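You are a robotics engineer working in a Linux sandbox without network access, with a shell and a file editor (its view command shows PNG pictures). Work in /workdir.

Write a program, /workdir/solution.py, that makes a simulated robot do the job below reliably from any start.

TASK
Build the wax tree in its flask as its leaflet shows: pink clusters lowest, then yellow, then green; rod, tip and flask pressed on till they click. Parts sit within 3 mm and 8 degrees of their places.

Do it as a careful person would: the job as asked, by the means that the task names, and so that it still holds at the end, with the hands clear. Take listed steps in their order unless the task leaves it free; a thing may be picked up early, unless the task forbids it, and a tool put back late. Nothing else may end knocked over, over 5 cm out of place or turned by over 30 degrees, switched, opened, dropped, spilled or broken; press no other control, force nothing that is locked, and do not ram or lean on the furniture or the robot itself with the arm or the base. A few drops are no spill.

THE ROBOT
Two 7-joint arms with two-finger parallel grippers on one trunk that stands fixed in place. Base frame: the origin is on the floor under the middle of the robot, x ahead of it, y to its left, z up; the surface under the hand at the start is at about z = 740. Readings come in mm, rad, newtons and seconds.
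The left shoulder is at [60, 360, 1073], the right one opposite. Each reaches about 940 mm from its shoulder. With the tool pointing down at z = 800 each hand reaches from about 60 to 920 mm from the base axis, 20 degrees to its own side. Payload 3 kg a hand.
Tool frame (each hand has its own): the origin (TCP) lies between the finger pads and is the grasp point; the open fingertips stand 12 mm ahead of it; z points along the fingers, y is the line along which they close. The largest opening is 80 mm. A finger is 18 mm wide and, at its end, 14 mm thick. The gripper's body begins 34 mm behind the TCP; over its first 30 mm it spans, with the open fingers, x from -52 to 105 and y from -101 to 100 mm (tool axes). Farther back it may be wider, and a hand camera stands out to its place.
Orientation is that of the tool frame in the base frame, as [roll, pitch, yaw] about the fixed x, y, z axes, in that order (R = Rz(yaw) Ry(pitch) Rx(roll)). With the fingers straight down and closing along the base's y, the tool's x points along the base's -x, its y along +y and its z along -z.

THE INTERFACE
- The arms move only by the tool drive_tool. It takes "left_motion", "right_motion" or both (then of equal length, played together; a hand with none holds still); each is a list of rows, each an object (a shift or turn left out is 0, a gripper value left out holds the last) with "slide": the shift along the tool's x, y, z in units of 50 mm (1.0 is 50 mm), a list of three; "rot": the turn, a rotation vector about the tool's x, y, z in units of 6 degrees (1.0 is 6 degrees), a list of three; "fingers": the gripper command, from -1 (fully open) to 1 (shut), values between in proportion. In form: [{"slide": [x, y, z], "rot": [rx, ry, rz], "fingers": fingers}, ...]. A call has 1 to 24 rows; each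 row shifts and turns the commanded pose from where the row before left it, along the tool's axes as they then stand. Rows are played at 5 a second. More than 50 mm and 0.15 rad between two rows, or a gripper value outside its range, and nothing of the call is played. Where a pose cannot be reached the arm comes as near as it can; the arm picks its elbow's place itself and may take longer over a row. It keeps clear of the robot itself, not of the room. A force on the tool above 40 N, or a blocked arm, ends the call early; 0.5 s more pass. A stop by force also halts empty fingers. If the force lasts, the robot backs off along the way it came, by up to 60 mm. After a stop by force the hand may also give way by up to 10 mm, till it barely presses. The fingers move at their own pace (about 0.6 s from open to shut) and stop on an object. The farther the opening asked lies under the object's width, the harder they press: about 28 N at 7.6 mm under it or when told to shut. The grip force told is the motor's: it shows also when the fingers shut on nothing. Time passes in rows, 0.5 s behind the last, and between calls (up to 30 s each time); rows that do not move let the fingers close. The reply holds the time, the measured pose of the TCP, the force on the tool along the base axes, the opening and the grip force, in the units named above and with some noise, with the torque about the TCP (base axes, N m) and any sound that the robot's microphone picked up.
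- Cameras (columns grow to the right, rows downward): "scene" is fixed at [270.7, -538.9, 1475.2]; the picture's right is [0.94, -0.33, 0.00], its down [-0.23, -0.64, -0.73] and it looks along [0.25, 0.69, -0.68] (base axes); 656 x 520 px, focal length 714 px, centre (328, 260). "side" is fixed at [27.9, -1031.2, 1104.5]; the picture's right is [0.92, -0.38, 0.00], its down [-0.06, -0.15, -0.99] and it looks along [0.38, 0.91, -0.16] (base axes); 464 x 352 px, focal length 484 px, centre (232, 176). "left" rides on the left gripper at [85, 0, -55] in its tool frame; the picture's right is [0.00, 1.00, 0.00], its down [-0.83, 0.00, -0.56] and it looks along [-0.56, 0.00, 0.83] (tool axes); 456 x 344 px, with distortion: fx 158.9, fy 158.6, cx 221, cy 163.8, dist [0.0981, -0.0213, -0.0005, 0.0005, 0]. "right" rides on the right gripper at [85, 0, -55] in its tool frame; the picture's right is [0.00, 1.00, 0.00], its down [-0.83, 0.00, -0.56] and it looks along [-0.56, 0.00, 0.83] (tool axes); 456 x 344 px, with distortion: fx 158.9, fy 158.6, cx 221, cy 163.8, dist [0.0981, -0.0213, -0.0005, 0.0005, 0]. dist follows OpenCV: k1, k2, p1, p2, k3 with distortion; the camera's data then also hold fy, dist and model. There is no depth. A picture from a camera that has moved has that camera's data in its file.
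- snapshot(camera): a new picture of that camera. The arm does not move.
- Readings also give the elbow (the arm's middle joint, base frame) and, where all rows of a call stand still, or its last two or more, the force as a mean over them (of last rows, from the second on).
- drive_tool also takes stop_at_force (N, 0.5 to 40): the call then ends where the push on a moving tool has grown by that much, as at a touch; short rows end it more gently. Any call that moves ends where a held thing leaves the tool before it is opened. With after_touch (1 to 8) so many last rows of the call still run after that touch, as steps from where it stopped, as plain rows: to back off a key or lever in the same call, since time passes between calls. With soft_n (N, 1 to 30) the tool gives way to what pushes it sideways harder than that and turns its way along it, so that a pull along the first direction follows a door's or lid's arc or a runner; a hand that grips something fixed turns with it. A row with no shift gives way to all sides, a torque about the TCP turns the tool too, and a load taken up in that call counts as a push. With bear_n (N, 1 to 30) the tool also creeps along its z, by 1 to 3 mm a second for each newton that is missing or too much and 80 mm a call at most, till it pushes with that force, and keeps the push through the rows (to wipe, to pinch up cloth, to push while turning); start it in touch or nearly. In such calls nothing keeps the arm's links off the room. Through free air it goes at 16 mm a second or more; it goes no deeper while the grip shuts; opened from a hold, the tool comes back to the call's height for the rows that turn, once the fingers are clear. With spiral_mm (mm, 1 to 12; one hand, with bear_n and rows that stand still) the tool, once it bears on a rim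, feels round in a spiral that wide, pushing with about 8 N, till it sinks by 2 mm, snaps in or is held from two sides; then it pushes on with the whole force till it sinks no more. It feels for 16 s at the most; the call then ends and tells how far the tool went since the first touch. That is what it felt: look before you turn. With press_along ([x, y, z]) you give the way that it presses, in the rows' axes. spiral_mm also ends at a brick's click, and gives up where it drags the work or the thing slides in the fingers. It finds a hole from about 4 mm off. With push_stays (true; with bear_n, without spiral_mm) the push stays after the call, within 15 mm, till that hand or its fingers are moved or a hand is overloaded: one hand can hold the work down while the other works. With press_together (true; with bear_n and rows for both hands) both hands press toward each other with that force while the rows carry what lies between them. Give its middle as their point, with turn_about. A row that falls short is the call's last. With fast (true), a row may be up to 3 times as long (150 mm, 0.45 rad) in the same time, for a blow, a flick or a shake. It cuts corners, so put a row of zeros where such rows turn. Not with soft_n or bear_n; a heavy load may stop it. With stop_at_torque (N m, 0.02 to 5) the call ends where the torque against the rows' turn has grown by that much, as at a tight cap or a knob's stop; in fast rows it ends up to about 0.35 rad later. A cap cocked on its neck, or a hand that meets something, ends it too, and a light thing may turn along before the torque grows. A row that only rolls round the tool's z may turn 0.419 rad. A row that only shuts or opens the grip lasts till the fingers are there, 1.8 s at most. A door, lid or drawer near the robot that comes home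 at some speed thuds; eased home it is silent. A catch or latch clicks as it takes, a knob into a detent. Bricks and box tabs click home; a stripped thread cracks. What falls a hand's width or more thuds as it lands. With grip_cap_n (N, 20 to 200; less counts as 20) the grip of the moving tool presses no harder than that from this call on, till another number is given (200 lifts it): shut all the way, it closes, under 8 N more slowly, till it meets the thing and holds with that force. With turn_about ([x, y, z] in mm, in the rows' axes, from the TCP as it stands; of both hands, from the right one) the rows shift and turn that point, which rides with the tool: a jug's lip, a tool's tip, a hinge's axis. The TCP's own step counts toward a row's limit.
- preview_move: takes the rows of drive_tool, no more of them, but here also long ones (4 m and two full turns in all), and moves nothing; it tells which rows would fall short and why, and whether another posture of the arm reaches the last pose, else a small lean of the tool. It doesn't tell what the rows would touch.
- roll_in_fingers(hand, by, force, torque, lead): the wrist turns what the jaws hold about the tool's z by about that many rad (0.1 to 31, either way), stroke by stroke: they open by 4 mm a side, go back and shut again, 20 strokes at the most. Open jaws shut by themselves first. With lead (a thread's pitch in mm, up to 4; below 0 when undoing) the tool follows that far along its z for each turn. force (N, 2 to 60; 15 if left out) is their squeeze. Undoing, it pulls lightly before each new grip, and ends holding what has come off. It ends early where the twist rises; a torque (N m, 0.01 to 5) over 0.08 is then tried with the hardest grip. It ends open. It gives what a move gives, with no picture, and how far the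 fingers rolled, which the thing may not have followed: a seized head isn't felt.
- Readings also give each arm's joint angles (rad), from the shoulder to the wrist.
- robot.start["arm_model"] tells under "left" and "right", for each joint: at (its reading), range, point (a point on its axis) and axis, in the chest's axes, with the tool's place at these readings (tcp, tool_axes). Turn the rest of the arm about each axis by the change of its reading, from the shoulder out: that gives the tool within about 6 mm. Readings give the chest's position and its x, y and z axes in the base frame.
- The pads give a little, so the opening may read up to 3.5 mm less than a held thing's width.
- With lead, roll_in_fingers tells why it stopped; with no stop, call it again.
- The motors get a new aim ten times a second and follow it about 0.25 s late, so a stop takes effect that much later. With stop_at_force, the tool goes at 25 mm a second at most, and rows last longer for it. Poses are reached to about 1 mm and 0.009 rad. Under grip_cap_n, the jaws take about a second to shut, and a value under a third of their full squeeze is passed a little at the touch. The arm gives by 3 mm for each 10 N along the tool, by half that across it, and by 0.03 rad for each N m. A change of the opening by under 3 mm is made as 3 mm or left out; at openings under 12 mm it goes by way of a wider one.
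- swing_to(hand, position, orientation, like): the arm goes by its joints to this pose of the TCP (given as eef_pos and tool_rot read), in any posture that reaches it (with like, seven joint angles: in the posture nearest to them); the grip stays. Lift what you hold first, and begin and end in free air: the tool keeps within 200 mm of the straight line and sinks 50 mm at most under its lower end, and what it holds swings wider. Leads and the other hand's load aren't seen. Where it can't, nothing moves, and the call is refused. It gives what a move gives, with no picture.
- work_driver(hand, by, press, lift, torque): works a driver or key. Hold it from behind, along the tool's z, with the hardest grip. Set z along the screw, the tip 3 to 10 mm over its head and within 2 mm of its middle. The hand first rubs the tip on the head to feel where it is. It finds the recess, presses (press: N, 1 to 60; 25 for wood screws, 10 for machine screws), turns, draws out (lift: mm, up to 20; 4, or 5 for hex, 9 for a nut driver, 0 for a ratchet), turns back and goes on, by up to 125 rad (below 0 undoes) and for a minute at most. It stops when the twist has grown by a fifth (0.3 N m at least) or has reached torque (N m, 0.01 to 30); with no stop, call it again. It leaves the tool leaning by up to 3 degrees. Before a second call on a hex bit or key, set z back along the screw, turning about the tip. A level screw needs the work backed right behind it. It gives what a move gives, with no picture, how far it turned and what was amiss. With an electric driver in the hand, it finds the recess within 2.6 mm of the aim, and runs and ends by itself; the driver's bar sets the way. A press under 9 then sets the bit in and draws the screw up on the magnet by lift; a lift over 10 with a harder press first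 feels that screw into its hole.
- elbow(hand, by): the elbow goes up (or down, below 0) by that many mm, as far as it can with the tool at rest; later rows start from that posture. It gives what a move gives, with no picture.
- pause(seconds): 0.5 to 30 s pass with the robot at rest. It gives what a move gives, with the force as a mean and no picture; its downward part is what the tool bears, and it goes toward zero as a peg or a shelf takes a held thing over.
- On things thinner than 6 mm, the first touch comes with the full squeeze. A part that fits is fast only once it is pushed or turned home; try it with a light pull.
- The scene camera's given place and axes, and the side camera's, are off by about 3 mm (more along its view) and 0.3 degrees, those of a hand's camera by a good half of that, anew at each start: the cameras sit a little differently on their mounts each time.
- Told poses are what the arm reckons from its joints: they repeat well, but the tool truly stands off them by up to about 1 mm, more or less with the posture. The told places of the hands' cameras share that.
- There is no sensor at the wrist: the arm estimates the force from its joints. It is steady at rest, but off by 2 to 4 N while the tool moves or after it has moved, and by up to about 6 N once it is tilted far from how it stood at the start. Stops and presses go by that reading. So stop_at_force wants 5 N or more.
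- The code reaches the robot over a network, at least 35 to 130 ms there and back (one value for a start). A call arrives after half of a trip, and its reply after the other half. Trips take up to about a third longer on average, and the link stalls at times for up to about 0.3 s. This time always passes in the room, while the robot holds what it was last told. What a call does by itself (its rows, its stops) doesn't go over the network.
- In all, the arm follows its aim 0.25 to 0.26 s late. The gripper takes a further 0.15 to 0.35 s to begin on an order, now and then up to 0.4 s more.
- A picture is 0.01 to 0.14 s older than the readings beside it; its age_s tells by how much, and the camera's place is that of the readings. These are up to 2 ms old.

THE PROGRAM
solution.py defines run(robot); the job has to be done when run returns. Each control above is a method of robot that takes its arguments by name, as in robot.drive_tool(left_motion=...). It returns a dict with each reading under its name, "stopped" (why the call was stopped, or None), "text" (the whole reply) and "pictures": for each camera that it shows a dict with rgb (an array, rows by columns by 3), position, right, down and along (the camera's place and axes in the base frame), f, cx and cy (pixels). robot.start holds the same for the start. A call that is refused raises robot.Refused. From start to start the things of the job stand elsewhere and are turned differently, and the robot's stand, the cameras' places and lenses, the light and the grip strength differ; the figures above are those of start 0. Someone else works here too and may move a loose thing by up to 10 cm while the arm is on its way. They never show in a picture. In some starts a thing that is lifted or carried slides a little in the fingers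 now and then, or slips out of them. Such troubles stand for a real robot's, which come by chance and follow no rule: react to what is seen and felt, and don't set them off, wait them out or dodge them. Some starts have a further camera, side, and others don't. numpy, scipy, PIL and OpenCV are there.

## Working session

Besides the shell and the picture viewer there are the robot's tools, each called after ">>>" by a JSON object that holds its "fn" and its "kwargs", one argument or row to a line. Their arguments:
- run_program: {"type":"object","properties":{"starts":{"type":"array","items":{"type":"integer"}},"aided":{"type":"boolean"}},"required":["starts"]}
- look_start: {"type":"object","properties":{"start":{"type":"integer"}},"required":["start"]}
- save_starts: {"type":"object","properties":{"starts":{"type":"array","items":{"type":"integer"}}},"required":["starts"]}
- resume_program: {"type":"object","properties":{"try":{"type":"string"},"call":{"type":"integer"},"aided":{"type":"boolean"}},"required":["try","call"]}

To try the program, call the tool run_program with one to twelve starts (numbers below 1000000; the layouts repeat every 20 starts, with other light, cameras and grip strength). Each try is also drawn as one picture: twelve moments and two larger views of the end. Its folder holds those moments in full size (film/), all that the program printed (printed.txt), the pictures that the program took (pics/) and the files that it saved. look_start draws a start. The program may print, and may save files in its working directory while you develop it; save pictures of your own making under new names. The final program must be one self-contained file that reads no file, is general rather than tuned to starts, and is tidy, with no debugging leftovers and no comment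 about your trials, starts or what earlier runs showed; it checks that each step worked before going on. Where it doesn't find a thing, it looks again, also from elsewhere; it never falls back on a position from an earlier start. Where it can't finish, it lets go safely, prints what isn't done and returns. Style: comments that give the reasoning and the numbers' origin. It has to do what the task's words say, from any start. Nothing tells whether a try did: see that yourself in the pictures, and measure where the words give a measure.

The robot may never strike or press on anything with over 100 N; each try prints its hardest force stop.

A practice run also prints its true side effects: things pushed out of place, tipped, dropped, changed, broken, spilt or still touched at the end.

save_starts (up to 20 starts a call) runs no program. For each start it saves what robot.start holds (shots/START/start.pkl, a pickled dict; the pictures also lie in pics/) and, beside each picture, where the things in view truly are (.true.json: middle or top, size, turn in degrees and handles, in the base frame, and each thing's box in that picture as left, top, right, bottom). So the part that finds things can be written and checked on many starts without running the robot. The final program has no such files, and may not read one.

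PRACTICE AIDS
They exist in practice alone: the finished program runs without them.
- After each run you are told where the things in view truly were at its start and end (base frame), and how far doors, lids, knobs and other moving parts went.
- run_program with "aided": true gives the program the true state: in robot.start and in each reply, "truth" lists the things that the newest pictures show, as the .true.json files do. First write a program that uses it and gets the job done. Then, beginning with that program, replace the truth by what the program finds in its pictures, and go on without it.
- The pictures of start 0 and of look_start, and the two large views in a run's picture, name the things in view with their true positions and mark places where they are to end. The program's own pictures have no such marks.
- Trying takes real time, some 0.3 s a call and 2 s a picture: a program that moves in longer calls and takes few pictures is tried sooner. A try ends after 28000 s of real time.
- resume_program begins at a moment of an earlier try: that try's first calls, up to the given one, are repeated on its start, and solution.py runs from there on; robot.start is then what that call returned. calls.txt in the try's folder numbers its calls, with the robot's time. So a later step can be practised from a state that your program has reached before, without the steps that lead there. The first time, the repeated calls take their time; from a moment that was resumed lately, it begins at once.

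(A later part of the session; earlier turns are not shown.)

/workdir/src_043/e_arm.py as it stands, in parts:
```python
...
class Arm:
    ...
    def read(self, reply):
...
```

>>> {"fn": "run_program", "kwargs": {
  "starts": [202,204,205,206,208,210,211,213,214,215,218,219],
  "aided": true
}}

```text
start 202: the program ran to its end; ended at 1083 s after 694 calls; force stops 0; side effects: none; picture: runs/045_start202/film.png
truly, at the start (base frame, mm): sprue base middle [408.0, -88.0, 748.0], turned -1.0 degrees; bead cluster middle [518.0, 177.0, 746.0], turned 97.0 degrees; bead cluster middle [523.0, 456.0, 746.0], turned 37.0 degrees; disc cluster middle [609.0, 358.0, 746.0], turned -169.0 degrees; disc cluster middle [343.0, 26.0, 746.0], turned 82.0 degrees; earring cluster middle [542.0, 265.0, 746.0], turned 105.0 degrees; earring cluster middle [442.0, 269.0, 746.0], turned -10.0 degrees; earring cluster middle [524.0, 393.0, 746.0], turned -174.0 degrees; earring cluster middle [411.0, 208.0, 746.0], turned -102.0 degrees; flask sleeve middle [507.0, 78.0, 757.0], turned 31.0 degrees; sprue rod middle [605.0, 70.0, 805.0], turned -90.0 degrees; wax tip middle [442.0, 342.0, 747.0], turned -50.0 degrees; casting flask middle [621.0, -110.0, 770.0], turned -129.0 degrees; hatch panel middle [590.0, -213.0, 786.0], turned 180.0 degrees; barrel panel middle [590.0, -255.0, 786.0], turned 0.0 degrees; barrel panel middle [590.0, -293.0, 786.0], turned 0.0 degrees
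truly, at the end (base frame, mm): sprue base middle [449.0, -30.0, 748.0], turned -3.0 degrees; bead cluster middle [448.0, -30.0, 776.0], turned -122.0 degrees; bead cluster middle [449.0, -30.0, 766.0], turned -31.0 degrees; disc cluster middle [449.0, -30.0, 787.0], turned 148.0 degrees; disc cluster middle [449.0, -30.0, 798.0], turned 57.0 degrees; earring cluster middle [449.0, -30.0, 821.0], turned -126.0 degrees; earring cluster middle [449.0, -30.0, 832.0], turned -34.0 degrees; earring cluster middle [449.0, -30.0, 810.0], turned 148.0 degrees; earring cluster middle [448.0, -30.0, 843.0], turned 56.0 degrees; flask sleeve middle [448.0, -31.0, 877.0], turned 106.0 degrees; sprue rod middle [449.0, -30.0, 802.0], turned -89.0 degrees; wax tip middle [449.0, -30.0, 857.0], turned -49.0 degrees; casting flask middle [449.0, -30.0, 809.0], turned 105.0 degrees; end plate middle [458.0, -230.0, 753.0], turned -90.0 degrees; hatch panel middle [590.0, -213.0, 786.0], turned 180.0 degrees; barrel panel middle [590.0, -255.0, 786.0], turned 0.0 degrees
Step 1 (base): the base is not where it should be.
spiral at 636 [447.7, -30.4, 856.4] 
The tree stands in its flask.
yaws [0, -1, -1, -2, -1, -5, -3, -3] tilts [0, 0, 0, 0, 0, 0, 0, 0]
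rod z746 t0 d0 tip z849 t0 d0 flask z746 t180 d0 sleeve z860 t0 d1
[694 1083s] cpu 26

start 204: the program ran to its end; ended at 1133 s after 728 calls; force stops 0; side effects: none; picture: runs/045_start204/film.png
truly, at the start (base frame, mm): sprue base middle [722.0, 251.0, 748.0], turned -166.0 degrees; bead cluster middle [566.0, 416.0, 746.0], turned 173.0 degrees; bead cluster middle [646.0, 162.0, 746.0], turned -151.0 degrees; disc cluster middle [598.0, 86.0, 746.0], turned -42.0 degrees; disc cluster middle [385.0, 266.0, 746.0], turned -99.0 degrees; earring cluster middle [648.0, 346.0, 746.0], turned 40.0 degrees; earring cluster middle [562.0, 232.0, 746.0], turned 144.0 degrees; earring cluster middle [522.0, -2.0, 746.0], turned -1.0 degrees; earring cluster middle [413.0, 116.0, 746.0], turned -90.0 degrees; flask sleeve middle [439.0, -84.0, 757.0], turned -154.0 degrees; sprue rod middle [655.0, 20.0, 805.0], turned -90.0 degrees; wax tip middle [517.0, 163.0, 747.0], turned -144.0 degrees; casting flask middle [643.0, -125.0, 770.0], turned 148.0 degrees; hatch panel middle [640.0, -263.0, 786.0], turned 180.0 degrees; barrel panel middle [640.0, -305.0, 786.0], turned 0.0 degrees; barrel panel middle [640.0, -343.0, 786.0], turned 0.0 degrees
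truly, at the end (base frame, mm): sprue base middle [490.0, 329.0, 748.0], turned -173.0 degrees; bead cluster middle [490.0, 329.0, 776.0], turned 120.0 degrees; bead cluster middle [490.0, 330.0, 766.0], turned -150.0 degrees; disc cluster middle [490.0, 329.0, 787.0], turned 31.0 degrees; disc cluster middle [490.0, 329.0, 798.0], turned 121.0 degrees; earring cluster middle [490.0, 329.0, 832.0], turned -148.0 degrees; earring cluster middle [490.0, 329.0, 843.0], turned 121.0 degrees; earring cluster middle [490.0, 329.0, 821.0], turned 121.0 degrees; flask sleeve middle [491.0, 329.0, 877.0], turned -155.0 degrees; sprue rod middle [490.0, 329.0, 802.0], turned -90.0 degrees; wax tip middle [490.0, 329.0, 857.0], turned -144.0 degrees; casting flask middle [490.0, 329.0, 809.0], turned 73.0 degrees; bearing bush middle [408.0, -425.0, 748.0], turned -90.0 degrees; contact ring middle [465.0, -454.0, 746.0], turned -90.0 degrees; shaft spacer middle [475.0, -398.0, 751.0], turned -90.0 degrees
Step 1 (base): stopped in row 6 (left hand): the held thing left the tool; the commanded pose is now the measured one.
slid rod 12 at 128
Step 10 (green): the green is not where it should be.
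spiral at 673 [491.1, 329.2, 857.2]  it sank and bears again, or is held from
The tree stands in its flask.
yaws [0, 0, 1, 1, 2, 1, 2, 1] tilts [0, 0, 0, 0, 0, 0, 0, 0]
rod z746 t0 d0 tip z849 t0 d0 flask z746 t0 d0 sleeve z860 t0 d1
[728 1133s] cpu 27

start 205: the program ran to its end; ended at 1197 s after 778 calls; force stops 0; side effects: none; picture: runs/045_start205/film.png
truly, at the start (base frame, mm): sprue base middle [491.0, 181.0, 748.0], turned 155.0 degrees; bead cluster middle [451.0, 297.0, 746.0], turned -86.0 degrees; bead cluster middle [502.0, 516.0, 746.0], turned -168.0 degrees; disc cluster middle [642.0, 328.0, 746.0], turned -126.0 degrees; disc cluster middle [578.0, 24.0, 746.0], turned 143.0 degrees; earring cluster middle [593.0, 258.0, 746.0], turned 18.0 degrees; earring cluster middle [666.0, 175.0, 746.0], turned 47.0 degrees; earring cluster middle [394.0, 157.0, 746.0], turned -30.0 degrees; earring cluster middle [556.0, 325.0, 746.0], turned -177.0 degrees; flask sleeve middle [344.0, 307.0, 757.0], turned 153.0 degrees; sprue rod middle [605.0, 120.0, 805.0], turned -90.0 degrees; wax tip middle [573.0, 176.0, 747.0], turned -119.0 degrees; casting flask middle [415.0, -13.0, 770.0], turned 76.0 degrees; end plate middle [458.0, -180.0, 753.0], turned -90.0 degrees; hatch panel middle [590.0, -163.0, 786.0], turned 180.0 degrees; barrel panel middle [590.0, -205.0, 786.0], turned 0.0 degrees
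truly, at the end (base frame, mm): sprue base middle [490.0, 183.0, 748.0], turned 155.0 degrees; bead cluster middle [490.0, 184.0, 776.0], turned 90.0 degrees; bead cluster middle [490.0, 184.0, 766.0], turned 180.0 degrees; disc cluster middle [490.0, 183.0, 787.0], turned 180.0 degrees; disc cluster middle [490.0, 184.0, 798.0], turned -89.0 degrees; earring cluster middle [490.0, 183.0, 832.0], turned 176.0 degrees; earring cluster middle [491.0, 183.0, 843.0], turned 90.0 degrees; earring cluster middle [490.0, 183.0, 821.0], turned 87.0 degrees; earring cluster middle [490.0, 183.0, 810.0], turned 179.0 degrees; flask sleeve middle [490.0, 184.0, 877.0], turned 150.0 degrees; sprue rod middle [490.0, 183.0, 802.0], turned -90.0 degrees; wax tip middle [490.0, 183.0, 857.0], turned -119.0 degrees; casting flask middle [490.0, 183.0, 809.0], turned 75.0 degrees; wax tree leaflet middle [853.0, 159.0, 873.0], turned -91.0 degrees; hatch panel middle [590.0, -163.0, 786.0], turned 180.0 degrees; bearing bush middle [358.0, -325.0, 748.0], turned -90.0 degrees
The tree stands in its flask.
yaws [0, 0, 0, 1, -1, -3, -4, 0] tilts [0, 0, 0, 0, 0, 0, 0, 0]
rod z746 t0 d0 tip z850 t0 d0 flask z746 t0 d0 sleeve z860 t0 d1
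[778 1197s] cpu 18

start 206: the program ran to its end; ended at 1248 s after 820 calls; force stops 0; side effects: none; picture: runs/045_start206/film.png
truly, at the start (base frame, mm): sprue base middle [514.0, -51.0, 748.0], turned -122.0 degrees; bead cluster middle [799.0, 232.0, 746.0], turned -118.0 degrees; bead cluster middle [503.0, 46.0, 746.0], turned -137.0 degrees; disc cluster middle [492.0, 261.0, 746.0], turned 123.0 degrees; disc cluster middle [642.0, 26.0, 746.0], turned -57.0 degrees; earring cluster middle [828.0, 171.0, 746.0], turned -175.0 degrees; earring cluster middle [610.0, 153.0, 746.0], turned -51.0 degrees; earring cluster middle [721.0, 381.0, 746.0], turned 164.0 degrees; earring cluster middle [597.0, 305.0, 746.0], turned 21.0 degrees; flask sleeve middle [648.0, -65.0, 757.0], turned -34.0 degrees; sprue rod middle [755.0, 20.0, 805.0], turned -90.0 degrees; wax tip middle [743.0, 201.0, 747.0], turned -24.0 degrees; casting flask middle [790.0, -120.0, 770.0], turned 11.0 degrees; end plate middle [608.0, -280.0, 753.0], turned -90.0 degrees; hatch panel middle [740.0, -263.0, 786.0], turned 180.0 degrees; barrel panel middle [740.0, -305.0, 786.0], turned 0.0 degrees
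truly, at the end (base frame, mm): sprue base middle [515.0, -53.0, 748.0], turned -122.0 degrees; bead cluster middle [515.0, -53.0, 776.0], turned -119.0 degrees; bead cluster middle [515.0, -53.0, 766.0], turned 151.0 degrees; disc cluster middle [515.0, -53.0, 787.0], turned -29.0 degrees; disc cluster middle [515.0, -53.0, 798.0], turned 61.0 degrees; earring cluster middle [516.0, -53.0, 843.0], turned 62.0 degrees; earring cluster middle [515.0, -53.0, 832.0], turned 153.0 degrees; earring cluster middle [515.0, -53.0, 810.0], turned -28.0 degrees; earring cluster middle [515.0, -53.0, 821.0], turned 63.0 degrees; flask sleeve middle [516.0, -53.0, 877.0], turned -36.0 degrees; sprue rod middle [515.0, -53.0, 802.0], turned -90.0 degrees; wax tip middle [515.0, -53.0, 857.0], turned -24.0 degrees; casting flask middle [515.0, -53.0, 809.0], turned 154.0 degrees; end plate middle [608.0, -280.0, 753.0], turned -90.0 degrees; hatch panel middle [740.0, -263.0, 786.0], turned 180.0 degrees; barrel panel middle [740.0, -305.0, 786.0], turned 0.0 degrees
The tree stands in its flask.
yaws [0, 0, 0, 0, 1, 2, 2, 1] tilts [0, 0, 0, 0, 0, 0, 0, 0]
rod z746 t0 d0 tip z849 t0 d0 flask z746 t180 d0 sleeve z860 t0 d1
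[820 1248s] cpu 19

start 208: the program ran to its end; ended at 1464 s after 1000 calls; force stops 0; side effects: wax tier6 broken; picture: runs/045_start208/film.png
truly, at the start (base frame, mm): sprue base middle [511.0, -74.0, 748.0], turned -82.0 degrees; bead cluster middle [290.0, 242.0, 746.0], turned 103.0 degrees; bead cluster middle [563.0, 142.0, 746.0], turned 57.0 degrees; disc cluster middle [457.0, 246.0, 746.0], turned -36.0 degrees; disc cluster middle [544.0, 401.0, 746.0], turned -165.0 degrees; earring cluster middle [627.0, 35.0, 746.0], turned -153.0 degrees; earring cluster middle [650.0, 132.0, 746.0], turned 9.0 degrees; earring cluster middle [382.0, 222.0, 746.0], turned -128.0 degrees; earring cluster middle [576.0, 311.0, 746.0], turned -64.0 degrees; flask sleeve middle [461.0, 165.0, 757.0], turned 3.0 degrees; sprue rod middle [555.0, 20.0, 805.0], turned -90.0 degrees; wax tip middle [583.0, -113.0, 747.0], turned 41.0 degrees; casting flask middle [336.0, -111.0, 770.0], turned -162.0 degrees; hatch panel middle [540.0, -263.0, 786.0], turned 180.0 degrees; barrel panel middle [540.0, -305.0, 786.0], turned 0.0 degrees; barrel panel middle [540.0, -343.0, 786.0], turned 0.0 degrees
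truly, at the end (base frame, mm): sprue base middle [330.0, 70.0, 748.0], turned -81.0 degrees; bead cluster middle [330.0, 71.0, 777.0], turned -119.0 degrees; bead cluster middle [330.0, 70.0, 766.0], turned -30.0 degrees; disc cluster middle [329.0, 70.0, 799.0], turned -120.0 degrees; disc cluster middle [330.0, 70.0, 788.0], turned 151.0 degrees; earring cluster middle [330.0, 70.0, 832.0], turned 153.0 degrees; earring cluster middle [650.0, 132.0, 746.0], turned 7.0 degrees; earring cluster middle [329.0, 70.0, 821.0], turned 60.0 degrees; earring cluster middle [329.0, 70.0, 810.0], turned 152.0 degrees; flask sleeve middle [461.0, 165.0, 757.0], turned 3.0 degrees; sprue rod middle [330.0, 70.0, 802.0], turned -90.0 degrees; wax tip middle [583.0, -113.0, 747.0], turned 41.0 degrees; casting flask middle [336.0, -111.0, 770.0], turned -162.0 degrees; wax tree leaflet middle [804.0, 53.0, 873.0], turned -93.0 degrees; bearing bush middle [308.0, -425.0, 748.0], turned -90.0 degrees; contact ring middle [365.0, -454.0, 746.0], turned -90.0 degrees
Step 10 (green): the jaws missed the green.
Step 10 (green): the jaws missed the green.
Step 10 (green): the jaws missed the green.
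Step 10 (green): the jaws missed the green.
Step 10 (green): the jaws missed the green.
Step 10 (green): the jaws missed the green.
Step 10 (green): the jaws missed the green.
Step 10 (green): the jaws missed the green.
Not done: green, tip, flask, sleeve; the green could not be put in its place.
yaws [0, 1, 1, 0, 2, 0, 3] tilts [0, 0, 0, 0, 0, 0, 0]
rod z746 t0 d0
[1000 1464s] cpu 51

start 210: the program ran to its end; ended at 1128 s after 705 calls; force stops 0; side effects: none; picture: runs/045_start210/film.png
truly, at the start (base frame, mm): sprue base middle [605.0, 138.0, 748.0], turned 5.0 degrees; bead cluster middle [549.0, 221.0, 746.0], turned 110.0 degrees; bead cluster middle [451.0, 113.0, 746.0], turned -63.0 degrees; disc cluster middle [462.0, 356.0, 746.0], turned 165.0 degrees; disc cluster middle [540.0, -81.0, 746.0], turned -78.0 degrees; earring cluster middle [541.0, 44.0, 746.0], turned -155.0 degrees; earring cluster middle [338.0, 338.0, 746.0], turned 139.0 degrees; earring cluster middle [419.0, -3.0, 746.0], turned 16.0 degrees; earring cluster middle [422.0, 196.0, 746.0], turned 95.0 degrees; flask sleeve middle [514.0, -165.0, 757.0], turned 177.0 degrees; sprue rod middle [605.0, 20.0, 805.0], turned -90.0 degrees; wax tip middle [369.0, 237.0, 747.0], turned -1.0 degrees; casting flask middle [687.0, -104.0, 770.0], turned 171.0 degrees; hatch panel middle [590.0, -263.0, 786.0], turned 180.0 degrees; barrel panel middle [590.0, -305.0, 786.0], turned 0.0 degrees; barrel panel middle [590.0, -343.0, 786.0], turned 0.0 degrees
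truly, at the end (base frame, mm): sprue base middle [591.0, 330.0, 748.0], turned 6.0 degrees; bead cluster middle [591.0, 329.0, 766.0], turned 180.0 degrees; bead cluster middle [591.0, 329.0, 776.0], turned 90.0 degrees; disc cluster middle [591.0, 330.0, 787.0], turned 0.0 degrees; earring cluster middle [591.0, 329.0, 832.0], turned -1.0 degrees; earring cluster middle [591.0, 330.0, 843.0], turned -91.0 degrees; earring cluster middle [591.0, 329.0, 821.0], turned 89.0 degrees; earring cluster middle [591.0, 330.0, 810.0], turned 178.0 degrees; flask sleeve middle [591.0, 329.0, 877.0], turned -108.0 degrees; sprue rod middle [591.0, 330.0, 802.0], turned -90.0 degrees; wax tip middle [591.0, 330.0, 857.0], turned -1.0 degrees; casting flask middle [591.0, 330.0, 809.0], turned 75.0 degrees; wax tree leaflet middle [855.0, 215.0, 873.0], turned -93.0 degrees; bearing bush middle [358.0, -425.0, 748.0], turned -90.0 degrees; contact ring middle [415.0, -454.0, 746.0], turned -90.0 degrees; shaft spacer middle [425.0, -398.0, 751.0], turned -90.0 degrees
The tree stands in its flask.
yaws [0, 0, 0, 0, -2, -1, -1, -1] tilts [0, 0, 0, 0, 0, 0, 0, 0]
rod z746 t0 d0 tip z849 t0 d0 flask z746 t180 d0 sleeve z860 t0 d1
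[705 1128s] cpu 18

start 211: the program ran to its end; ended at 1550 s after 1032 calls; force stops 0; side effects: none; picture: runs/045_start211/film.png
truly, at the start (base frame, mm): sprue base middle [531.0, 119.0, 748.0], turned -96.0 degrees; bead cluster middle [384.0, 354.0, 746.0], turned 180.0 degrees; bead cluster middle [329.0, 227.0, 746.0], turned -106.0 degrees; disc cluster middle [448.0, 121.0, 746.0], turned 143.0 degrees; disc cluster middle [653.0, 9.0, 746.0], turned -169.0 degrees; earring cluster middle [480.0, -1.0, 746.0], turned 68.0 degrees; earring cluster middle [342.0, 149.0, 746.0], turned -75.0 degrees; earring cluster middle [306.0, 317.0, 746.0], turned 144.0 degrees; earring cluster middle [418.0, 247.0, 746.0], turned 52.0 degrees; flask sleeve middle [636.0, -136.0, 757.0], turned -105.0 degrees; sprue rod middle [555.0, 20.0, 805.0], turned -90.0 degrees; wax tip middle [554.0, 205.0, 747.0], turned -162.0 degrees; casting flask middle [638.0, 179.0, 770.0], turned 65.0 degrees; hatch panel middle [540.0, -263.0, 786.0], turned 180.0 degrees; barrel panel middle [540.0, -305.0, 786.0], turned 0.0 degrees; barrel panel middle [540.0, -343.0, 786.0], turned 0.0 degrees
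truly, at the end (base frame, mm): sprue base middle [329.0, -89.0, 748.0], turned -111.0 degrees; bead cluster middle [329.0, -89.0, 766.0], turned 0.0 degrees; disc cluster middle [329.0, -89.0, 787.0], turned -180.0 degrees; disc cluster middle [329.0, -89.0, 798.0], turned 91.0 degrees; earring cluster middle [328.0, -89.0, 821.0], turned -90.0 degrees; earring cluster middle [328.0, -89.0, 832.0], turned 1.0 degrees; earring cluster middle [329.0, -89.0, 843.0], turned -90.0 degrees; earring cluster middle [328.0, -89.0, 810.0], turned 179.0 degrees; flask sleeve middle [329.0, -89.0, 877.0], turned -105.0 degrees; sprue rod middle [329.0, -89.0, 802.0], turned -90.0 degrees; wax tip middle [329.0, -89.0, 857.0], turned -165.0 degrees; casting flask middle [329.0, -89.0, 809.0], turned -165.0 degrees; end plate middle [408.0, -280.0, 753.0], turned -90.0 degrees; hatch panel middle [540.0, -263.0, 786.0], turned 180.0 degrees; barrel panel middle [540.0, -305.0, 786.0], turned 0.0 degrees; barrel panel middle [540.0, -343.0, 786.0], turned 0.0 degrees
slid rod 25 at 79
Step 2 (rod): stopped in row 2 (left hand): the held thing left the tool; the commanded pose is now the measured one.
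slid rod 3 at 139
Step 11 (tip): stopped (left hand): the held thing left the tool; the commanded pose is now the measured one.
Step 12 (flask): stopped in row 4 (left hand): the held thing left the tool; the commanded pose is now the measured one.
spiral at 979 [328.7, -89.8, 856.8]  it sank and bears again, or is held from
The tree stands in its flask.
yaws [0, 0, 0, 1, -1, 0, 1, 0] tilts [0, 0, 0, 0, 0, 0, 0, 0]
rod z746 t0 d0 tip z849 t0 d0 flask z746 t0 d0 sleeve z860 t0 d0
[1032 1550s] cpu 33

start 213: the program ran to its end; ended at 1198 s after 788 calls; force stops 0; side effects: none; picture: runs/045_start213/film.png
truly, at the start (base frame, mm): sprue base middle [742.0, 117.0, 748.0], turned 166.0 degrees; bead cluster middle [859.0, 31.0, 746.0], turned 4.0 degrees; bead cluster middle [645.0, 445.0, 746.0], turned -44.0 degrees; disc cluster middle [611.0, 179.0, 746.0], turned 131.0 degrees; disc cluster middle [836.0, 108.0, 746.0], turned -65.0 degrees; earring cluster middle [762.0, 297.0, 746.0], turned -159.0 degrees; earring cluster middle [586.0, 325.0, 746.0], turned 63.0 degrees; earring cluster middle [680.0, 288.0, 746.0], turned 6.0 degrees; earring cluster middle [850.0, 177.0, 746.0], turned -52.0 degrees; flask sleeve middle [637.0, 44.0, 757.0], turned 88.0 degrees; sprue rod middle [755.0, 20.0, 805.0], turned -90.0 degrees; wax tip middle [617.0, 119.0, 747.0], turned -172.0 degrees; casting flask middle [591.0, -81.0, 770.0], turned -51.0 degrees; hatch panel middle [740.0, -263.0, 786.0], turned 180.0 degrees; barrel panel middle [740.0, -305.0, 786.0], turned 0.0 degrees; end plate middle [608.0, -280.0, 753.0], turned -90.0 degrees
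truly, at the end (base frame, mm): sprue base middle [529.0, 128.0, 748.0], turned 168.0 degrees; bead cluster middle [530.0, 129.0, 776.0], turned -132.0 degrees; bead cluster middle [530.0, 128.0, 766.0], turned -42.0 degrees; disc cluster middle [529.0, 129.0, 787.0], turned -41.0 degrees; disc cluster middle [529.0, 129.0, 798.0], turned 49.0 degrees; earring cluster middle [529.0, 129.0, 810.0], turned -43.0 degrees; earring cluster middle [529.0, 129.0, 832.0], turned 140.0 degrees; earring cluster middle [529.0, 129.0, 821.0], turned -115.0 degrees; earring cluster middle [529.0, 129.0, 843.0], turned 50.0 degrees; flask sleeve middle [530.0, 128.0, 877.0], turned 85.0 degrees; sprue rod middle [529.0, 128.0, 802.0], turned -89.0 degrees; wax tip middle [529.0, 128.0, 857.0], turned 130.0 degrees; casting flask middle [529.0, 128.0, 809.0], turned 30.0 degrees; bearing bush middle [508.0, -425.0, 748.0], turned -90.0 degrees
slid green 2 at 600
spiral at 735 [529.4, 129.3, 856.0] 
The tree stands in its flask.
yaws [0, 0, 1, 1, -1, 17, 2, 2] tilts [0, 0, 0, 0, 0, 0, 0, 0]
rod z746 t0 d0 tip z849 t1 d0 flask z746 t0 d0 sleeve z860 t0 d1
[788 1198s] cpu 19

start 214: the program ran to its end; ended at 1010 s after 685 calls; force stops 0; side effects: none; picture: runs/045_start214/film.png
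truly, at the start (base frame, mm): sprue base middle [538.0, 123.0, 748.0], turned -154.0 degrees; bead cluster middle [605.0, -144.0, 746.0], turned 19.0 degrees; bead cluster middle [650.0, 357.0, 746.0], turned 83.0 degrees; disc cluster middle [486.0, 285.0, 746.0], turned 177.0 degrees; disc cluster middle [563.0, 326.0, 746.0], turned 109.0 degrees; earring cluster middle [436.0, 173.0, 746.0], turned 12.0 degrees; earring cluster middle [710.0, 260.0, 746.0], turned 63.0 degrees; earring cluster middle [641.0, 239.0, 746.0], turned -7.0 degrees; earring cluster middle [432.0, -32.0, 746.0], turned 78.0 degrees; flask sleeve middle [427.0, 54.0, 757.0], turned 33.0 degrees; sprue rod middle [655.0, 20.0, 805.0], turned -90.0 degrees; wax tip middle [536.0, 255.0, 747.0], turned 150.0 degrees; casting flask middle [739.0, 110.0, 770.0], turned -99.0 degrees; hatch panel middle [640.0, -263.0, 786.0], turned 180.0 degrees; barrel panel middle [640.0, -305.0, 786.0], turned 0.0 degrees; end plate middle [508.0, -280.0, 753.0], turned -90.0 degrees
truly, at the end (base frame, mm): sprue base middle [538.0, 123.0, 748.0], turned -151.0 degrees; bead cluster middle [539.0, 123.0, 776.0], turned 92.0 degrees; bead cluster middle [539.0, 123.0, 766.0], turned -178.0 degrees; disc cluster middle [539.0, 123.0, 798.0], turned 92.0 degrees; disc cluster middle [539.0, 123.0, 787.0], turned -154.0 degrees; earring cluster middle [539.0, 123.0, 832.0], turned 1.0 degrees; earring cluster middle [539.0, 123.0, 810.0], turned -178.0 degrees; earring cluster middle [539.0, 123.0, 821.0], turned -88.0 degrees; earring cluster middle [539.0, 123.0, 843.0], turned -90.0 degrees; flask sleeve middle [538.0, 123.0, 877.0], turned 33.0 degrees; sprue rod middle [538.0, 123.0, 802.0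], turned -88.0 degrees; wax tip middle [538.0, 123.0, 857.0], turned 156.0 degrees; casting flask middle [538.0, 123.0, 809.0], turned -168.0 degrees; wax tree leaflet middle [898.0, 174.0, 873.0], turned -91.0 degrees; bearing bush middle [408.0, -425.0, 748.0], turned -90.0 degrees; contact ring middle [465.0, -454.0, 746.0], turned -90.0 degrees
Step 4 (pink): the pink is not where it should be.
spiral at 632 [537.7, 122.4, 856.0] 
The tree stands in its flask.
yaws [0, 0, 24, 0, 0, 0, -1, -2] tilts [0, 0, 0, 0, 0, 0, 0, 0]
rod z746 t0 d0 tip z849 t0 d0 flask z746 t0 d0 sleeve z860 t0 d0
[685 1010s] cpu 23

start 215: the program ran to its end; ended at 895 s after 593 calls; force stops 0; side effects: none; picture: runs/045_start215/film.png
truly, at the start (base frame, mm): sprue base middle [403.0, 74.0, 748.0], turned -92.0 degrees; bead cluster middle [542.0, 193.0, 746.0], turned -41.0 degrees; bead cluster middle [522.0, 299.0, 746.0], turned 118.0 degrees; disc cluster middle [380.0, 217.0, 746.0], turned 177.0 degrees; disc cluster middle [543.0, -85.0, 746.0], turned 21.0 degrees; earring cluster middle [605.0, 313.0, 746.0], turned 47.0 degrees; earring cluster middle [559.0, 45.0, 746.0], turned -133.0 degrees; earring cluster middle [590.0, 406.0, 746.0], turned 21.0 degrees; earring cluster middle [727.0, 43.0, 746.0], turned -19.0 degrees; flask sleeve middle [621.0, -110.0, 757.0], turned 90.0 degrees; sprue rod middle [655.0, 20.0, 805.0], turned -90.0 degrees; wax tip middle [473.0, 390.0, 747.0], turned 179.0 degrees; casting flask middle [719.0, 250.0, 770.0], turned 143.0 degrees; hatch panel middle [640.0, -263.0, 786.0], turned 180.0 degrees; barrel panel middle [640.0, -305.0, 786.0], turned 0.0 degrees; barrel panel middle [640.0, -343.0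, 786.0], turned 0.0 degrees
truly, at the end (base frame, mm): sprue base middle [403.0, 74.0, 748.0], turned -92.0 degrees; bead cluster middle [403.0, 74.0, 776.0], turned 91.0 degrees; bead cluster middle [403.0, 74.0, 766.0], turned -180.0 degrees; disc cluster middle [403.0, 74.0, 787.0], turned 0.0 degrees; disc cluster middle [403.0, 73.0, 798.0], turned -90.0 degrees; earring cluster middle [403.0, 74.0, 843.0], turned 90.0 degrees; earring cluster middle [403.0, 73.0, 821.0], turned 88.0 degrees; earring cluster middle [403.0, 73.0, 810.0], turned 179.0 degrees; earring cluster middle [403.0, 73.0, 832.0], turned 1.0 degrees; flask sleeve middle [403.0, 74.0, 877.0], turned 88.0 degrees; sprue rod middle [403.0, 74.0, 802.0], turned -90.0 degrees; wax tip middle [403.0, 74.0, 857.0], turned 179.0 degrees; casting flask middle [403.0, 74.0, 809.0], turned -150.0 degrees; bearing bush middle [408.0, -425.0, 748.0], turned -90.0 degrees; contact ring middle [465.0, -454.0, 746.0], turned -90.0 degrees; end plate middle [508.0, -280.0, 753.0], turned -90.0 degrees
spiral at 536 [403.2, 73.3, 856.9]  it sank and bears again, or is held from
The tree stands in its flask.
yaws [0, 1, 0, 0, -1, -2, 1, 0] tilts [0, 0, 0, 0, 0, 0, 0, 0]
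rod z746 t0 d0 tip z849 t0 d0 flask z746 t180 d0 sleeve z860 t0 d0
[593 895s] cpu 16

start 218: the program ran to its end; ended at 1314 s after 843 calls; force stops 0; side effects: none; picture: runs/045_start218/film.png
truly, at the start (base frame, mm): sprue base middle [312.0, -61.0, 748.0], turned -13.0 degrees; bead cluster middle [287.0, 261.0, 746.0], turned -61.0 degrees; bead cluster middle [352.0, 397.0, 746.0], turned 36.0 degrees; disc cluster middle [530.0, 509.0, 746.0], turned 41.0 degrees; disc cluster middle [422.0, 229.0, 746.0], turned 92.0 degrees; earring cluster middle [547.0, 394.0, 746.0], turned -22.0 degrees; earring cluster middle [360.0, 285.0, 746.0], turned 140.0 degrees; earring cluster middle [503.0, 147.0, 746.0], turned -61.0 degrees; earring cluster middle [554.0, 293.0, 746.0], turned -135.0 degrees; flask sleeve middle [432.0, -13.0, 757.0], turned 136.0 degrees; sprue rod middle [555.0, 70.0, 805.0], turned -90.0 degrees; wax tip middle [344.0, 118.0, 747.0], turned 105.0 degrees; casting flask middle [640.0, 18.0, 770.0], turned -54.0 degrees; hatch panel middle [540.0, -213.0, 786.0], turned 180.0 degrees; barrel panel middle [540.0, -255.0, 786.0], turned 0.0 degrees; barrel panel middle [540.0, -293.0, 786.0], turned 0.0 degrees
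truly, at the end (base frame, mm): sprue base middle [449.0, 350.0, 748.0], turned -13.0 degrees; bead cluster middle [449.0, 350.0, 766.0], turned 60.0 degrees; bead cluster middle [449.0, 350.0, 776.0], turned 150.0 degrees; disc cluster middle [449.0, 350.0, 787.0], turned -121.0 degrees; disc cluster middle [449.0, 350.0, 798.0], turned 150.0 degrees; earring cluster middle [450.0, 350.0, 810.0], turned 60.0 degrees; earring cluster middle [449.0, 350.0, 843.0], turned -28.0 degrees; earring cluster middle [450.0, 350.0, 832.0], turned 62.0 degrees; earring cluster middle [449.0, 351.0, 821.0], turned 153.0 degrees; flask sleeve middle [449.0, 350.0, 877.0], turned 134.0 degrees; sprue rod middle [449.0, 350.0, 802.0], turned -90.0 degrees; wax tip middle [449.0, 350.0, 857.0], turned 105.0 degrees; casting flask middle [449.0, 350.0, 809.0], turned 44.0 degrees; contact ring middle [365.0, -404.0, 746.0], turned -90.0 degrees; bearing bush middle [308.0, -375.0, 748.0], turned -90.0 degrees; shaft spacer middle [375.0, -348.0, 751.0], turned -90.0 degrees
The tree stands in its flask.
yaws [0, 0, -1, 0, 0, 3, 2, 2] tilts [0, 0, 0, 0, 0, 0, 0, 0]
rod z746 t0 d0 tip z849 t0 d0 flask z746 t180 d0 sleeve z860 t0 d0
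[843 1314s] cpu 20

start 219: the program ran to its end; ended at 1178 s after 808 calls; force stops 0; side effects: none; picture: runs/045_start219/film.png
truly, at the start (base frame, mm): sprue base middle [643.0, 397.0, 748.0], turned 40.0 degrees; bead cluster middle [655.0, -15.0, 746.0], turned -7.0 degrees; bead cluster middle [764.0, 363.0, 746.0], turned 84.0 degrees; disc cluster middle [529.0, 375.0, 746.0], turned 83.0 degrees; disc cluster middle [774.0, 120.0, 746.0], turned -144.0 degrees; earring cluster middle [572.0, 197.0, 746.0], turned 36.0 degrees; earring cluster middle [552.0, 106.0, 746.0], turned -119.0 degrees; earring cluster middle [497.0, 208.0, 746.0], turned -173.0 degrees; earring cluster middle [651.0, 206.0, 746.0], turned -160.0 degrees; flask sleeve middle [616.0, -112.0, 757.0], turned 78.0 degrees; sprue rod middle [755.0, 20.0, 805.0], turned -90.0 degrees; wax tip middle [640.0, 95.0, 747.0], turned 78.0 degrees; casting flask middle [782.0, -113.0, 770.0], turned -19.0 degrees; end plate middle [608.0, -280.0, 753.0], turned -90.0 degrees
truly, at the end (base frame, mm): sprue base middle [651.0, 330.0, 748.0], turned 40.0 degrees; bead cluster middle [652.0, 330.0, 766.0], turned 4.0 degrees; bead cluster middle [652.0, 330.0, 776.0], turned -86.0 degrees; disc cluster middle [652.0, 330.0, 798.0], turned 94.0 degrees; disc cluster middle [652.0, 330.0, 787.0], turned -175.0 degrees; earring cluster middle [651.0, 330.0, 821.0], turned 94.0 degrees; earring cluster middle [652.0, 330.0, 810.0], turned -176.0 degrees; earring cluster middle [652.0, 330.0, 832.0], turned -176.0 degrees; earring cluster middle [652.0, 330.0, 843.0], turned 93.0 degrees; flask sleeve middle [652.0, 330.0, 877.0], turned 77.0 degrees; sprue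 rod middle [651.0, 330.0, 802.0], turned -79.0 degrees; wax tip middle [651.0, 330.0, 857.0], turned 78.0 degrees; casting flask middle [651.0, 330.0, 809.0], turned 39.0 degrees; wax tree leaflet middle [998.0, 123.0, 873.0], turned -94.0 degrees; bearing bush middle [508.0, -425.0, 748.0], turned -90.0 degrees
Step 2 (rod): stopped in row 6 (left hand): the held thing left the tool; the commanded pose is now the measured one.
Step 12 (flask): stopped in row 4 (left hand): the held thing left the tool; the commanded pose is now the measured one.
Step 12 (flask): stopped in row 4 (left hand): the held thing left the tool; the commanded pose is now the measured one.
spiral at 753 [652.1, 329.8, 856.7]  it sank and bears again, or is held from
The tree stands in its flask.
yaws [0, 0, 1, 0, 0, 0, 0, -1] tilts [0, 0, 0, 0, 0, 0, 0, 0]
rod z746 t0 d0 tip z849 t0 d0 flask z746 t180 d0 sleeve z860 t0 d1
[808 1178s] cpu 30
```

```bash
cd /workdir; grep "TURNS\|TWIST" runs/045_start213/log.txt | cut -c1-170; echo; grep "TURNS\|TWIST" runs/045_start214/log.txt | cut -c1-170; echo; grep -n -m1 -B8 -A14 "jaws missed" runs/045_start208/log.txt | cut -c1-170; grep -n "crack" runs/045_start208/log.txt
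```

```text
[150 226s] TURNS True [0.] err [0.] match 0.71 far 0.33 without 0.00 shift [ 0.  -0.5]
[217 329s] TURNS True [ 0. -3.] err [0. 0.] match 0.57 far 0.34 without 0.18 shift [ 0.5 -0.5]
[217 329s] TWIST 1 3.0
[249 376s] TURNS True [ 0. -1.] err [0. 0.] match 0.62 far 0.35 without 0.17 shift [ 0.5 -0.5]
[291 439s] TURNS True [ 0. -2. -8.] err [ 2.  0. -0.] match 0.91 far 0.73 without 0.00 shift [ 0.5 -0.5]
[291 439s] TWIST 2 7.0
[327 493s] TURNS True [0. 0. 1.] err [0. 0. 0.] match 0.91 far 0.71 without 0.00 shift [0. 0.]
[396 596s] TURNS True [ 0.  1.  1. -2.] err [0. 1. 0. 0.] match 0.87 far 0.81 without 0.57 shift [0.5 0. ]
[438 657s] TURNS True [ 0.  1.  1. -2. -1.] err [0. 1. 0. 0. 0.] match 0.60 far 0.50 without 0.00 shift [ 0.5 -1. ]
[482 719s] TURNS True [ 0.  1.  1. -2. -1. 12.] err [ 0.  1.  0.  0.  0. -0.] match 0.75 far 0.70 without 0.41 shift [0. 0.]
[482 719s] TWIST 5 -12.0
[511 762s] TURNS True [ 0.  1.  0. -2. -2. -0.] err [ 0.  1. -1.  0.  0. -0.] match 0.71 far 0.70 without 0.34 shift [ 0.5 -0.5]
[554 822s] TURNS True [ 0.  1.  1. -2. -2. -3. -0.] err [  0.   1.   0.   0.   1. -18.   1.] match 0.58 far 0.54 without 0.16 shift [0. 0.]
[620 921s] TURNS True [ 0.  1.  1. -2. -2. -3. -0. -2.] err [  0.   1.   0.   0.   1. -18.   1.  -1.] match 0.72 far 0.65 without 0.30 shift [-0.5  0. ]
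[664 994s] TURNS True [ 0.  1.  1. -2. -2. -3. -0. -1.] err [  0.   1.   0.   0.   0. -18.  -0.   0.] match 0.70 far 0.63 without 0.32 shift [0. 0.]

[125 194s] TURNS True [0.] err [0.] match 0.71 far 0.34 without 0.00 shift [0. 0.]
[179 270s] TURNS True [0.] err [0.] match 0.72 far 0.33 without 0.00 shift [0.  0.5]
[223 329s] TURNS True [0. 0.] err [ 0. -0.] match 0.63 far 0.33 without 0.10 shift [0. 0.]
[268 391s] TURNS True [0. 3. 2.] err [-1. -0. -0.] match 0.89 far 0.72 without 0.00 shift [ 0.5 -0.5]
[309 448s] TURNS True [ 0.  3.  3. 17.] err [ -1.  -0. -24.   1.] match 0.78 far 0.69 without 0.44 shift [0.5 0. ]
[309 448s] TWIST 3 -15.0
[343 500s] TURNS True [0. 3. 3. 3.] err [ -1.  -0. -24.   1.] match 0.84 far 0.77 without 0.44 shift [0. 0.]
[389 569s] TURNS True [0. 3. 3. 3. 2.] err [ -1.  -0. -24.   1.   0.] match 0.63 far 0.50 without 0.00 shift [0. 0.]
[432 628s] TURNS True [0. 3. 3. 3. 2. 2.] err [ -1.  -0. -24.   1.   0.  -1.] match 0.71 far 0.66 without 0.31 shift [0. 0.]
[475 687s] TURNS True [0. 3. 3. 3. 2. 2. 2.] err [ -1.  -0. -24.   1.   0.  -1.   0.] match 0.69 far 0.63 without 0.37 shift [0.  0.5]
[516 752s] TURNS True [0. 3. 3. 1. 2. 2. 2. 0.] err [ -1.  -0. -24.  -1.   0.  -1.   0.   0.] match 0.70 far 0.64 without 0.25 shift [0. 0.]
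[560 816s] TURNS True [0. 3. 4. 1. 2. 2. 2. 0.] err [ -1.  -0. -23.  -1.   0.  -1.   0.   0.] match 0.68 far 0.64 without 0.26 shift [0. 0.]

115-[462 695s] RELEASE green built tcp [330.   70.3 861.9] grip 46.2 0.7
116-[476 716s]   meas rod loose xyz ov 0.97 d [-0.2  0.2 -0.1] rot [0. 0. 0.] err -0.2 0.3 0.5 yaw 0.0 tilt 0
117-[482 724s] TURNS True [0. 0. 2. 0. 2. 0. 3.] err [-0. -1.  1.  0.  0.  0. -0.] match 0.70 far 0.66 without 0.38 shift [ 0.  -0.5]
118-[482 724s] PICK left green [649.9 131.4 745.5] cost 24 w 16.6 z [0.37, 0.05, -0.93]
119-[486 731s]   meas green loose xyw ov 0.85 d [0.5 0.4 0. ] rot [0.  0.  1.6] err 0.5 -0.2 0.0 yaw -0.5 tilt 0
120-[491 740s]   meas green loose xyw ov 0.88 d [-0.7 -0.1  0. ] rot [0.  0.  0.2] err -0.2 -0.4 0.0 yaw -0.3 tilt 0
121-[495 746s] STOP drive_tool row 1 (left hand): the held thing left the tool [648.8, 131.5, 759.8] [-2.1, 0.1, 1.4] 
122-[495 746s] heard: crack
123:Step 10 (green): the jaws missed the green.
124-[535 796s] SURVEY 13 missing [] left 530.0 ceil 881.0 887.0
125-[547 820s]   meas rod loose xyz ov 0.96 d [-0.2 -0.2  0.3] rot [0. 0. 0.] err -0.4 0.1 0.8 yaw 0.0 tilt 0
126-[553 828s] TURNS True [0. 0. 1. 0. 2. 0. 3.] err [-0. -1. -0.  0.  0.  0. -0.] match 0.71 far 0.68 without 0.39 shift [0. 0.]
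127-[553 828s] PICK left green [650.2 132.  745.5] cost 27 w 46.8 z [0.19, -0.17, -0.97]
128-[557 832s]   meas green loose xyw ov 0.81 d [-0.3 -0.4  0. ] rot [  0.    0.  -12.9] err -0.1 -0.3 0.0 yaw -10.1 tilt 1
129-[562 842s]   meas green loose xyw ov 0.84 d [ 0.5 -0.6  0. ] rot [ 0.   0.  -0.2] err 0.5 -0.9 0.0 yaw -10.3 tilt 1
130-Step 10 (green): the jaws missed the green.
131-[608 897s] SURVEY 13 missing [] left 530.0 ceil 887.0 893.0
132-[620 921s]   meas rod loose xyz ov 0.97 d [ 0.3  0.1 -0.1] rot [0. 0. 0.] err -0.1 0.2 0.7 yaw 0.0 tilt 0
133-[626 930s] TURNS True [0. 0. 1. 0. 2. 0. 3.] err [-0. -1. -0.  0.  0.  0. -0.] match 0.69 far 0.65 without 0.36 shift [ 0.  -0.5]
134-[626 930s] PICK left green [649.9 131.7 745.5] cost 24 w 16.6 z [-0.37, -0.0, -0.93]
135-[630 934s]   meas green loose xyw ov 0.80 d [-0.4  0.5  0. ] rot [0.  0.  6.5] err -0.5 0.2 0.0 yaw -0.7 tilt 1
136-[635 944s]   meas green loose xyw ov 0.80 d [ 0.4 -0.1  0. ] rot [0.  0.  0.8] err -0.0 0.1 0.0 yaw 0.1 tilt 1
137-Step 10 (green): the jaws missed the green.
122:[495 746s] heard: crack
```

```bash
cd /workdir && python3 - <<'E'
import glob,re
for f in sorted(glob.glob('runs/0[34]*/log.txt')):
    L=open(f).read().splitlines()
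    for i,l in enumerate(L):
        if 'PICK' in l and re.search('pink|yellow|green',l) and not (re.search(r'w 4',l) and '-1.0]' in l):
            out=next((m for m in L[i+1:i+8] if 'holds' in m or not m.startswith('[')),'')
            print(f[5:18],l.split('PICK')[1],'=>',out[-34:])
E
grep -l crack runs/0[34]*/log.txt; cat lk2.py; cat runs/045_start208/calls.txt | sed -n '491,503p'
```

```text
032_start3/lo  left pink [369.7 273.6 745.7] cost 23 w 46.2 z [-0.08, -0.25, -0.97] => [223 332s]   holds 45.8 1.9
033_start3/lo  left pink [369.8 273.7 745.7] cost 23 w 46.2 z [-0.08, -0.25, -0.97] => [102 155s]   holds 45.8 1.2
036_start0/lo  left green [329.7 207.3 745.5] cost 22 w 46.8 z [-0.12, 0.07, -0.99] => [460 622s]   holds 46.4 1.1
036_start3/lo  left pink [370.  273.3 745.7] cost 23 w 46.2 z [0.08, 0.25, -0.97] => [221 342s]   holds 45.8 1.5
037_start0/lo  left green [329.5 207.  745.5] cost 22 w 46.8 z [-0.12, 0.06, -0.99] => [535 800s]   holds 46.4 1.3
037_start6/lo  left green [828.5 170.  745.5] cost 24 w 16.6 z [0.37, 0.02, -0.93] => [501 756s]   holds 16.1 3.8
040_start47/l  left yellow [699.4  73.1 745.5] cost 6 w 16.6 z [0.0, 0.0, -1.0] => [247 417s]   holds 16.2 2.0
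040_start51/l  left pink [383.4 353.9 745.7] cost 23 w 46.2 z [0.0, -0.26, -0.97] => [113 184s]   holds 46.0 1.6
040_start51/l  left pink [328.8 227.5 745.7] cost 23 w 46.2 z [-0.25, 0.07, -0.97] => [178 288s]   holds 45.8 1.2
040_start51/l  left yellow [652.5   9.8 745.5] cost 28 w 16.6 z [-0.37, 0.01, -0.93] => [288 462s]   holds 16.5 3.2
040_start51/l  left green [305.7 317.4 745.5] cost 26 w 16.6 z [-0.41, 0.28, -0.87] => [482 770s]   holds 16.3 2.4
040_start53/l  left pink [860.3  31.2 745.7] cost 26 w 16.6 z [0.5, 0.03, -0.87] => [213 334s]   holds 16.4 2.2
040_start53/l  left yellow [836.7 109.  745.5] cost 23 w 45.0 z [0.23, 0.11, -0.97] => [362 564s]   holds 44.4 1.7
040_start53/l  left green [851.2 178.2 745.5] cost 23 w 46.8 z [0.2, 0.16, -0.97] => [1166 1767s]   holds 46.2 1.2
040_start58/l  left pink [286.5 261.8 745.7] cost 26 w 16.6 z [-0.25, 0.43, -0.87] => [116 185s]   holds 16.2 2.2
040_start58/l  left pink [351.2 397.4 745.7] cost 26 w 46.2 z [-0.24, 0.1, -0.97] => [180 289s]   holds 45.9 0.7
040_start58/l  left green [359.7 285.5 745.5] cost 25 w 46.8 z [-0.14, -0.03, -0.99] => [490 770s]   holds 46.4 0.7
042_start68/l  left pink [290.5 242.1 745.7] cost 26 w 16.6 z [-0.12, 0.49, -0.87] => [156 242s]   holds 16.3 2.1
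042_start68/l  left green [649.8 132.  745.5] cost 24 w 16.6 z [0.37, 0.05, -0.93] => [437 653s]   holds 16.5 1.5
042_start70/l  left green [339.8 179.1 745.5] cost 22 w 46.8 z [-0.14, -0.02, -0.99] => [490 758s]   holds 46.4 1.3
042_start70/l  left green [338.  338.7 745.5] cost 24 w 16.6 z [-0.26, 0.27, -0.93] => [555 856s]   holds 16.7 2.6
042_start76/l  left green [590.7  40.2 745.5] cost 24 w 16.6 z [0.37, -0.07, -0.93] => [466 704s]   holds 16.2 2.4
042_start77/l  left pink [372.2 335.8 745.7] cost 23 w 46.2 z [-0.19, 0.17, -0.97] => [138 201s]   holds 45.5 1.9
044_start20/l  left green [329.1 207.2 745.5] cost 22 w 46.8 z [-0.12, 0.07, -0.99] => [511 798s]   holds 46.4 1.0
044_start27/l  left yellow [699.   72.  745.5] cost 6 w 16.6 z [0.0, 0.0, -1.0] => [282 455s]   holds 16.2 3.0
044_start43/l  left pink [369.5 273.8 745.7] cost 25 w 46.2 z [-0.11, -0.09, -0.99] => [218 334s]   holds 45.6 2.4
044_start72/l  left green [558.2 250.4 745.5] cost 23 w 46.8 z [0.11, -0.08, -0.99] => [495 746s]   holds 46.5 0.8
044_start76/l  left green [590.7  40.3 745.5] cost 24 w 16.6 z [0.37, -0.07, -0.93] => [468 711s]   holds 16.2 2.2
044_start77/l  left pink [372.5 335.6 745.7] cost 23 w 46.2 z [-0.19, 0.18, -0.97] => [138 198s]   holds 46.0 0.7
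045_start204/  left yellow [385.4 265.7 745.5] cost 22 w 45.0 z [-0.14, 0.02, -0.99] => [286 443s]   holds 44.3 1.2
045_start206/  left green [829.7 169.8 745.5] cost 24 w 16.6 z [0.37, 0.02, -0.93] => [585 883s]   holds 16.4 1.1
045_start208/  left pink [290.1 241.9 745.7] cost 26 w 16.6 z [-0.11, 0.49, -0.87] => [153 243s]   holds 16.3 3.0
045_start208/  left green [649.9 131.4 745.5] cost 24 w 16.6 z [0.37, 0.05, -0.93] => green): the jaws missed the green.
045_start208/  left green [650.2 132.  745.5] cost 27 w 46.8 z [0.19, -0.17, -0.97] => green): the jaws missed the green.
045_start208/  left green [649.9 131.7 745.5] cost 24 w 16.6 z [-0.37, -0.0, -0.93] => green): the jaws missed the green.
045_start208/  left green [650.4 132.2 745.5] cost 24 w 16.6 z [0.37, 0.07, -0.93] => green): the jaws missed the green.
045_start208/  left green [650.  132.1 745.5] cost 24 w 16.6 z [-0.37, -0.01, -0.93] => green): the jaws missed the green.
045_start208/  left green [650.2 132.2 745.5] cost 27 w 46.8 z [0.19, -0.18, -0.97] => green): the jaws missed the green.
045_start208/  left green [650.  132.2 745.5] cost 24 w 16.6 z [0.37, 0.07, -0.93] => green): the jaws missed the green.
045_start208/  left green [650.  132.1 745.5] cost 24 w 16.6 z [-0.37, -0.01, -0.93] => green): the jaws missed the green.
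045_start210/  left green [338.7 337.9 745.5] cost 24 w 16.6 z [-0.29, 0.24, -0.93] => [468 745s]   holds 16.3 1.2
045_start211/  left pink [328.7 227.  745.7] cost 23 w 46.2 z [-0.25, 0.07, -0.97] => [174 266s]   holds 45.5 2.3
045_start211/  left pink [383.7 353.8 745.7] cost 24 w 16.6 z [-0.37, 0.0, -0.93] => [239 369s]   holds 16.4 1.1
045_start211/  left yellow [653.2   8.8 745.5] cost 28 w 16.6 z [-0.37, 0.01, -0.93] => [346 532s]   holds 16.6 2.8
045_start211/  left green [305.7 317.4 745.5] cost 26 w 16.6 z [-0.38, 0.32, -0.87] => [571 885s]   holds 16.0 3.4
045_start213/  left pink [859.3  30.5 745.7] cost 26 w 16.6 z [0.5, 0.03, -0.87] => [163 247s]   holds 16.4 1.2
045_start213/  left yellow [835.2 109.5 745.5] cost 23 w 45.0 z [0.23, 0.11, -0.97] => [341 515s]   holds 44.5 1.0
045_start213/  left green [849.9 178.  745.5] cost 23 w 46.8 z [0.2, 0.16, -0.97] => [567 842s]   holds 46.4 1.2
045_start218/  left pink [287.8 261.9 745.7] cost 26 w 16.6 z [-0.25, 0.44, -0.87] => [117 188s]   holds 16.2 2.4
045_start218/  left pink [352.2 397.4 745.7] cost 26 w 46.2 z [-0.24, 0.1, -0.97] => [184 295s]   holds 45.5 2.6
045_start218/  left green [360.6 285.5 745.5] cost 25 w 46.8 z [-0.22, -0.14, -0.97] => [602 944s]   holds 46.5 1.6
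runs/045_start208/log.txt
# lk2.py RUN n1,n2.. cols scale x0 y0 x1 y1 : raw crops with a pixel grid
import sys,glob,pickle,cv2,numpy as np
d=sorted(glob.glob(f'runs/{sys.argv[1]}*'))[0]; log,room=pickle.load(open(d+'/data.pkl','rb'))
ns=[int(x) for x in sys.argv[2].split(',')]; cols=int(sys.argv[3]); sc=int(sys.argv[4]); x0,y0,x1,y1=map(int,sys.argv[5:9])
ims=[]
for n in ns:
    e=min(log,key=lambda e:abs(e[0]-n)); im=cv2.resize(np.ascontiguousarray(e[2]['rgb'][y0:y1,x0:x1,::-1]),None,fx=sc,fy=sc,interpolation=cv2.INTER_CUBIC)
    im[::10*sc,::3]=255; im[::3,::10*sc]=255
    cv2.putText(im,str(e[0]),(4,14),0,.5,(0,255,255),1); ims.append(im)
while len(ims)%cols: ims.append(ims[0]*0)
cv2.imwrite('v/a.png',np.vstack([np.hstack(ims[i:i+cols]) for i in range(0,len(ims),cols)]))
491 740.4 s snapshot
492 741.4 s drive_tool
493 742.7 s drive_tool
494 744.5 s drive_tool
495 745.5 s drive_tool
496 746.8 s drive_tool
497 747.8 s drive_tool
498 748.8 s drive_tool
499 750.0 s drive_tool
500 751.2 s drive_tool
501 752.4 s drive_tool
502 753.6 s drive_tool
503 754.8 s drive_tool
```

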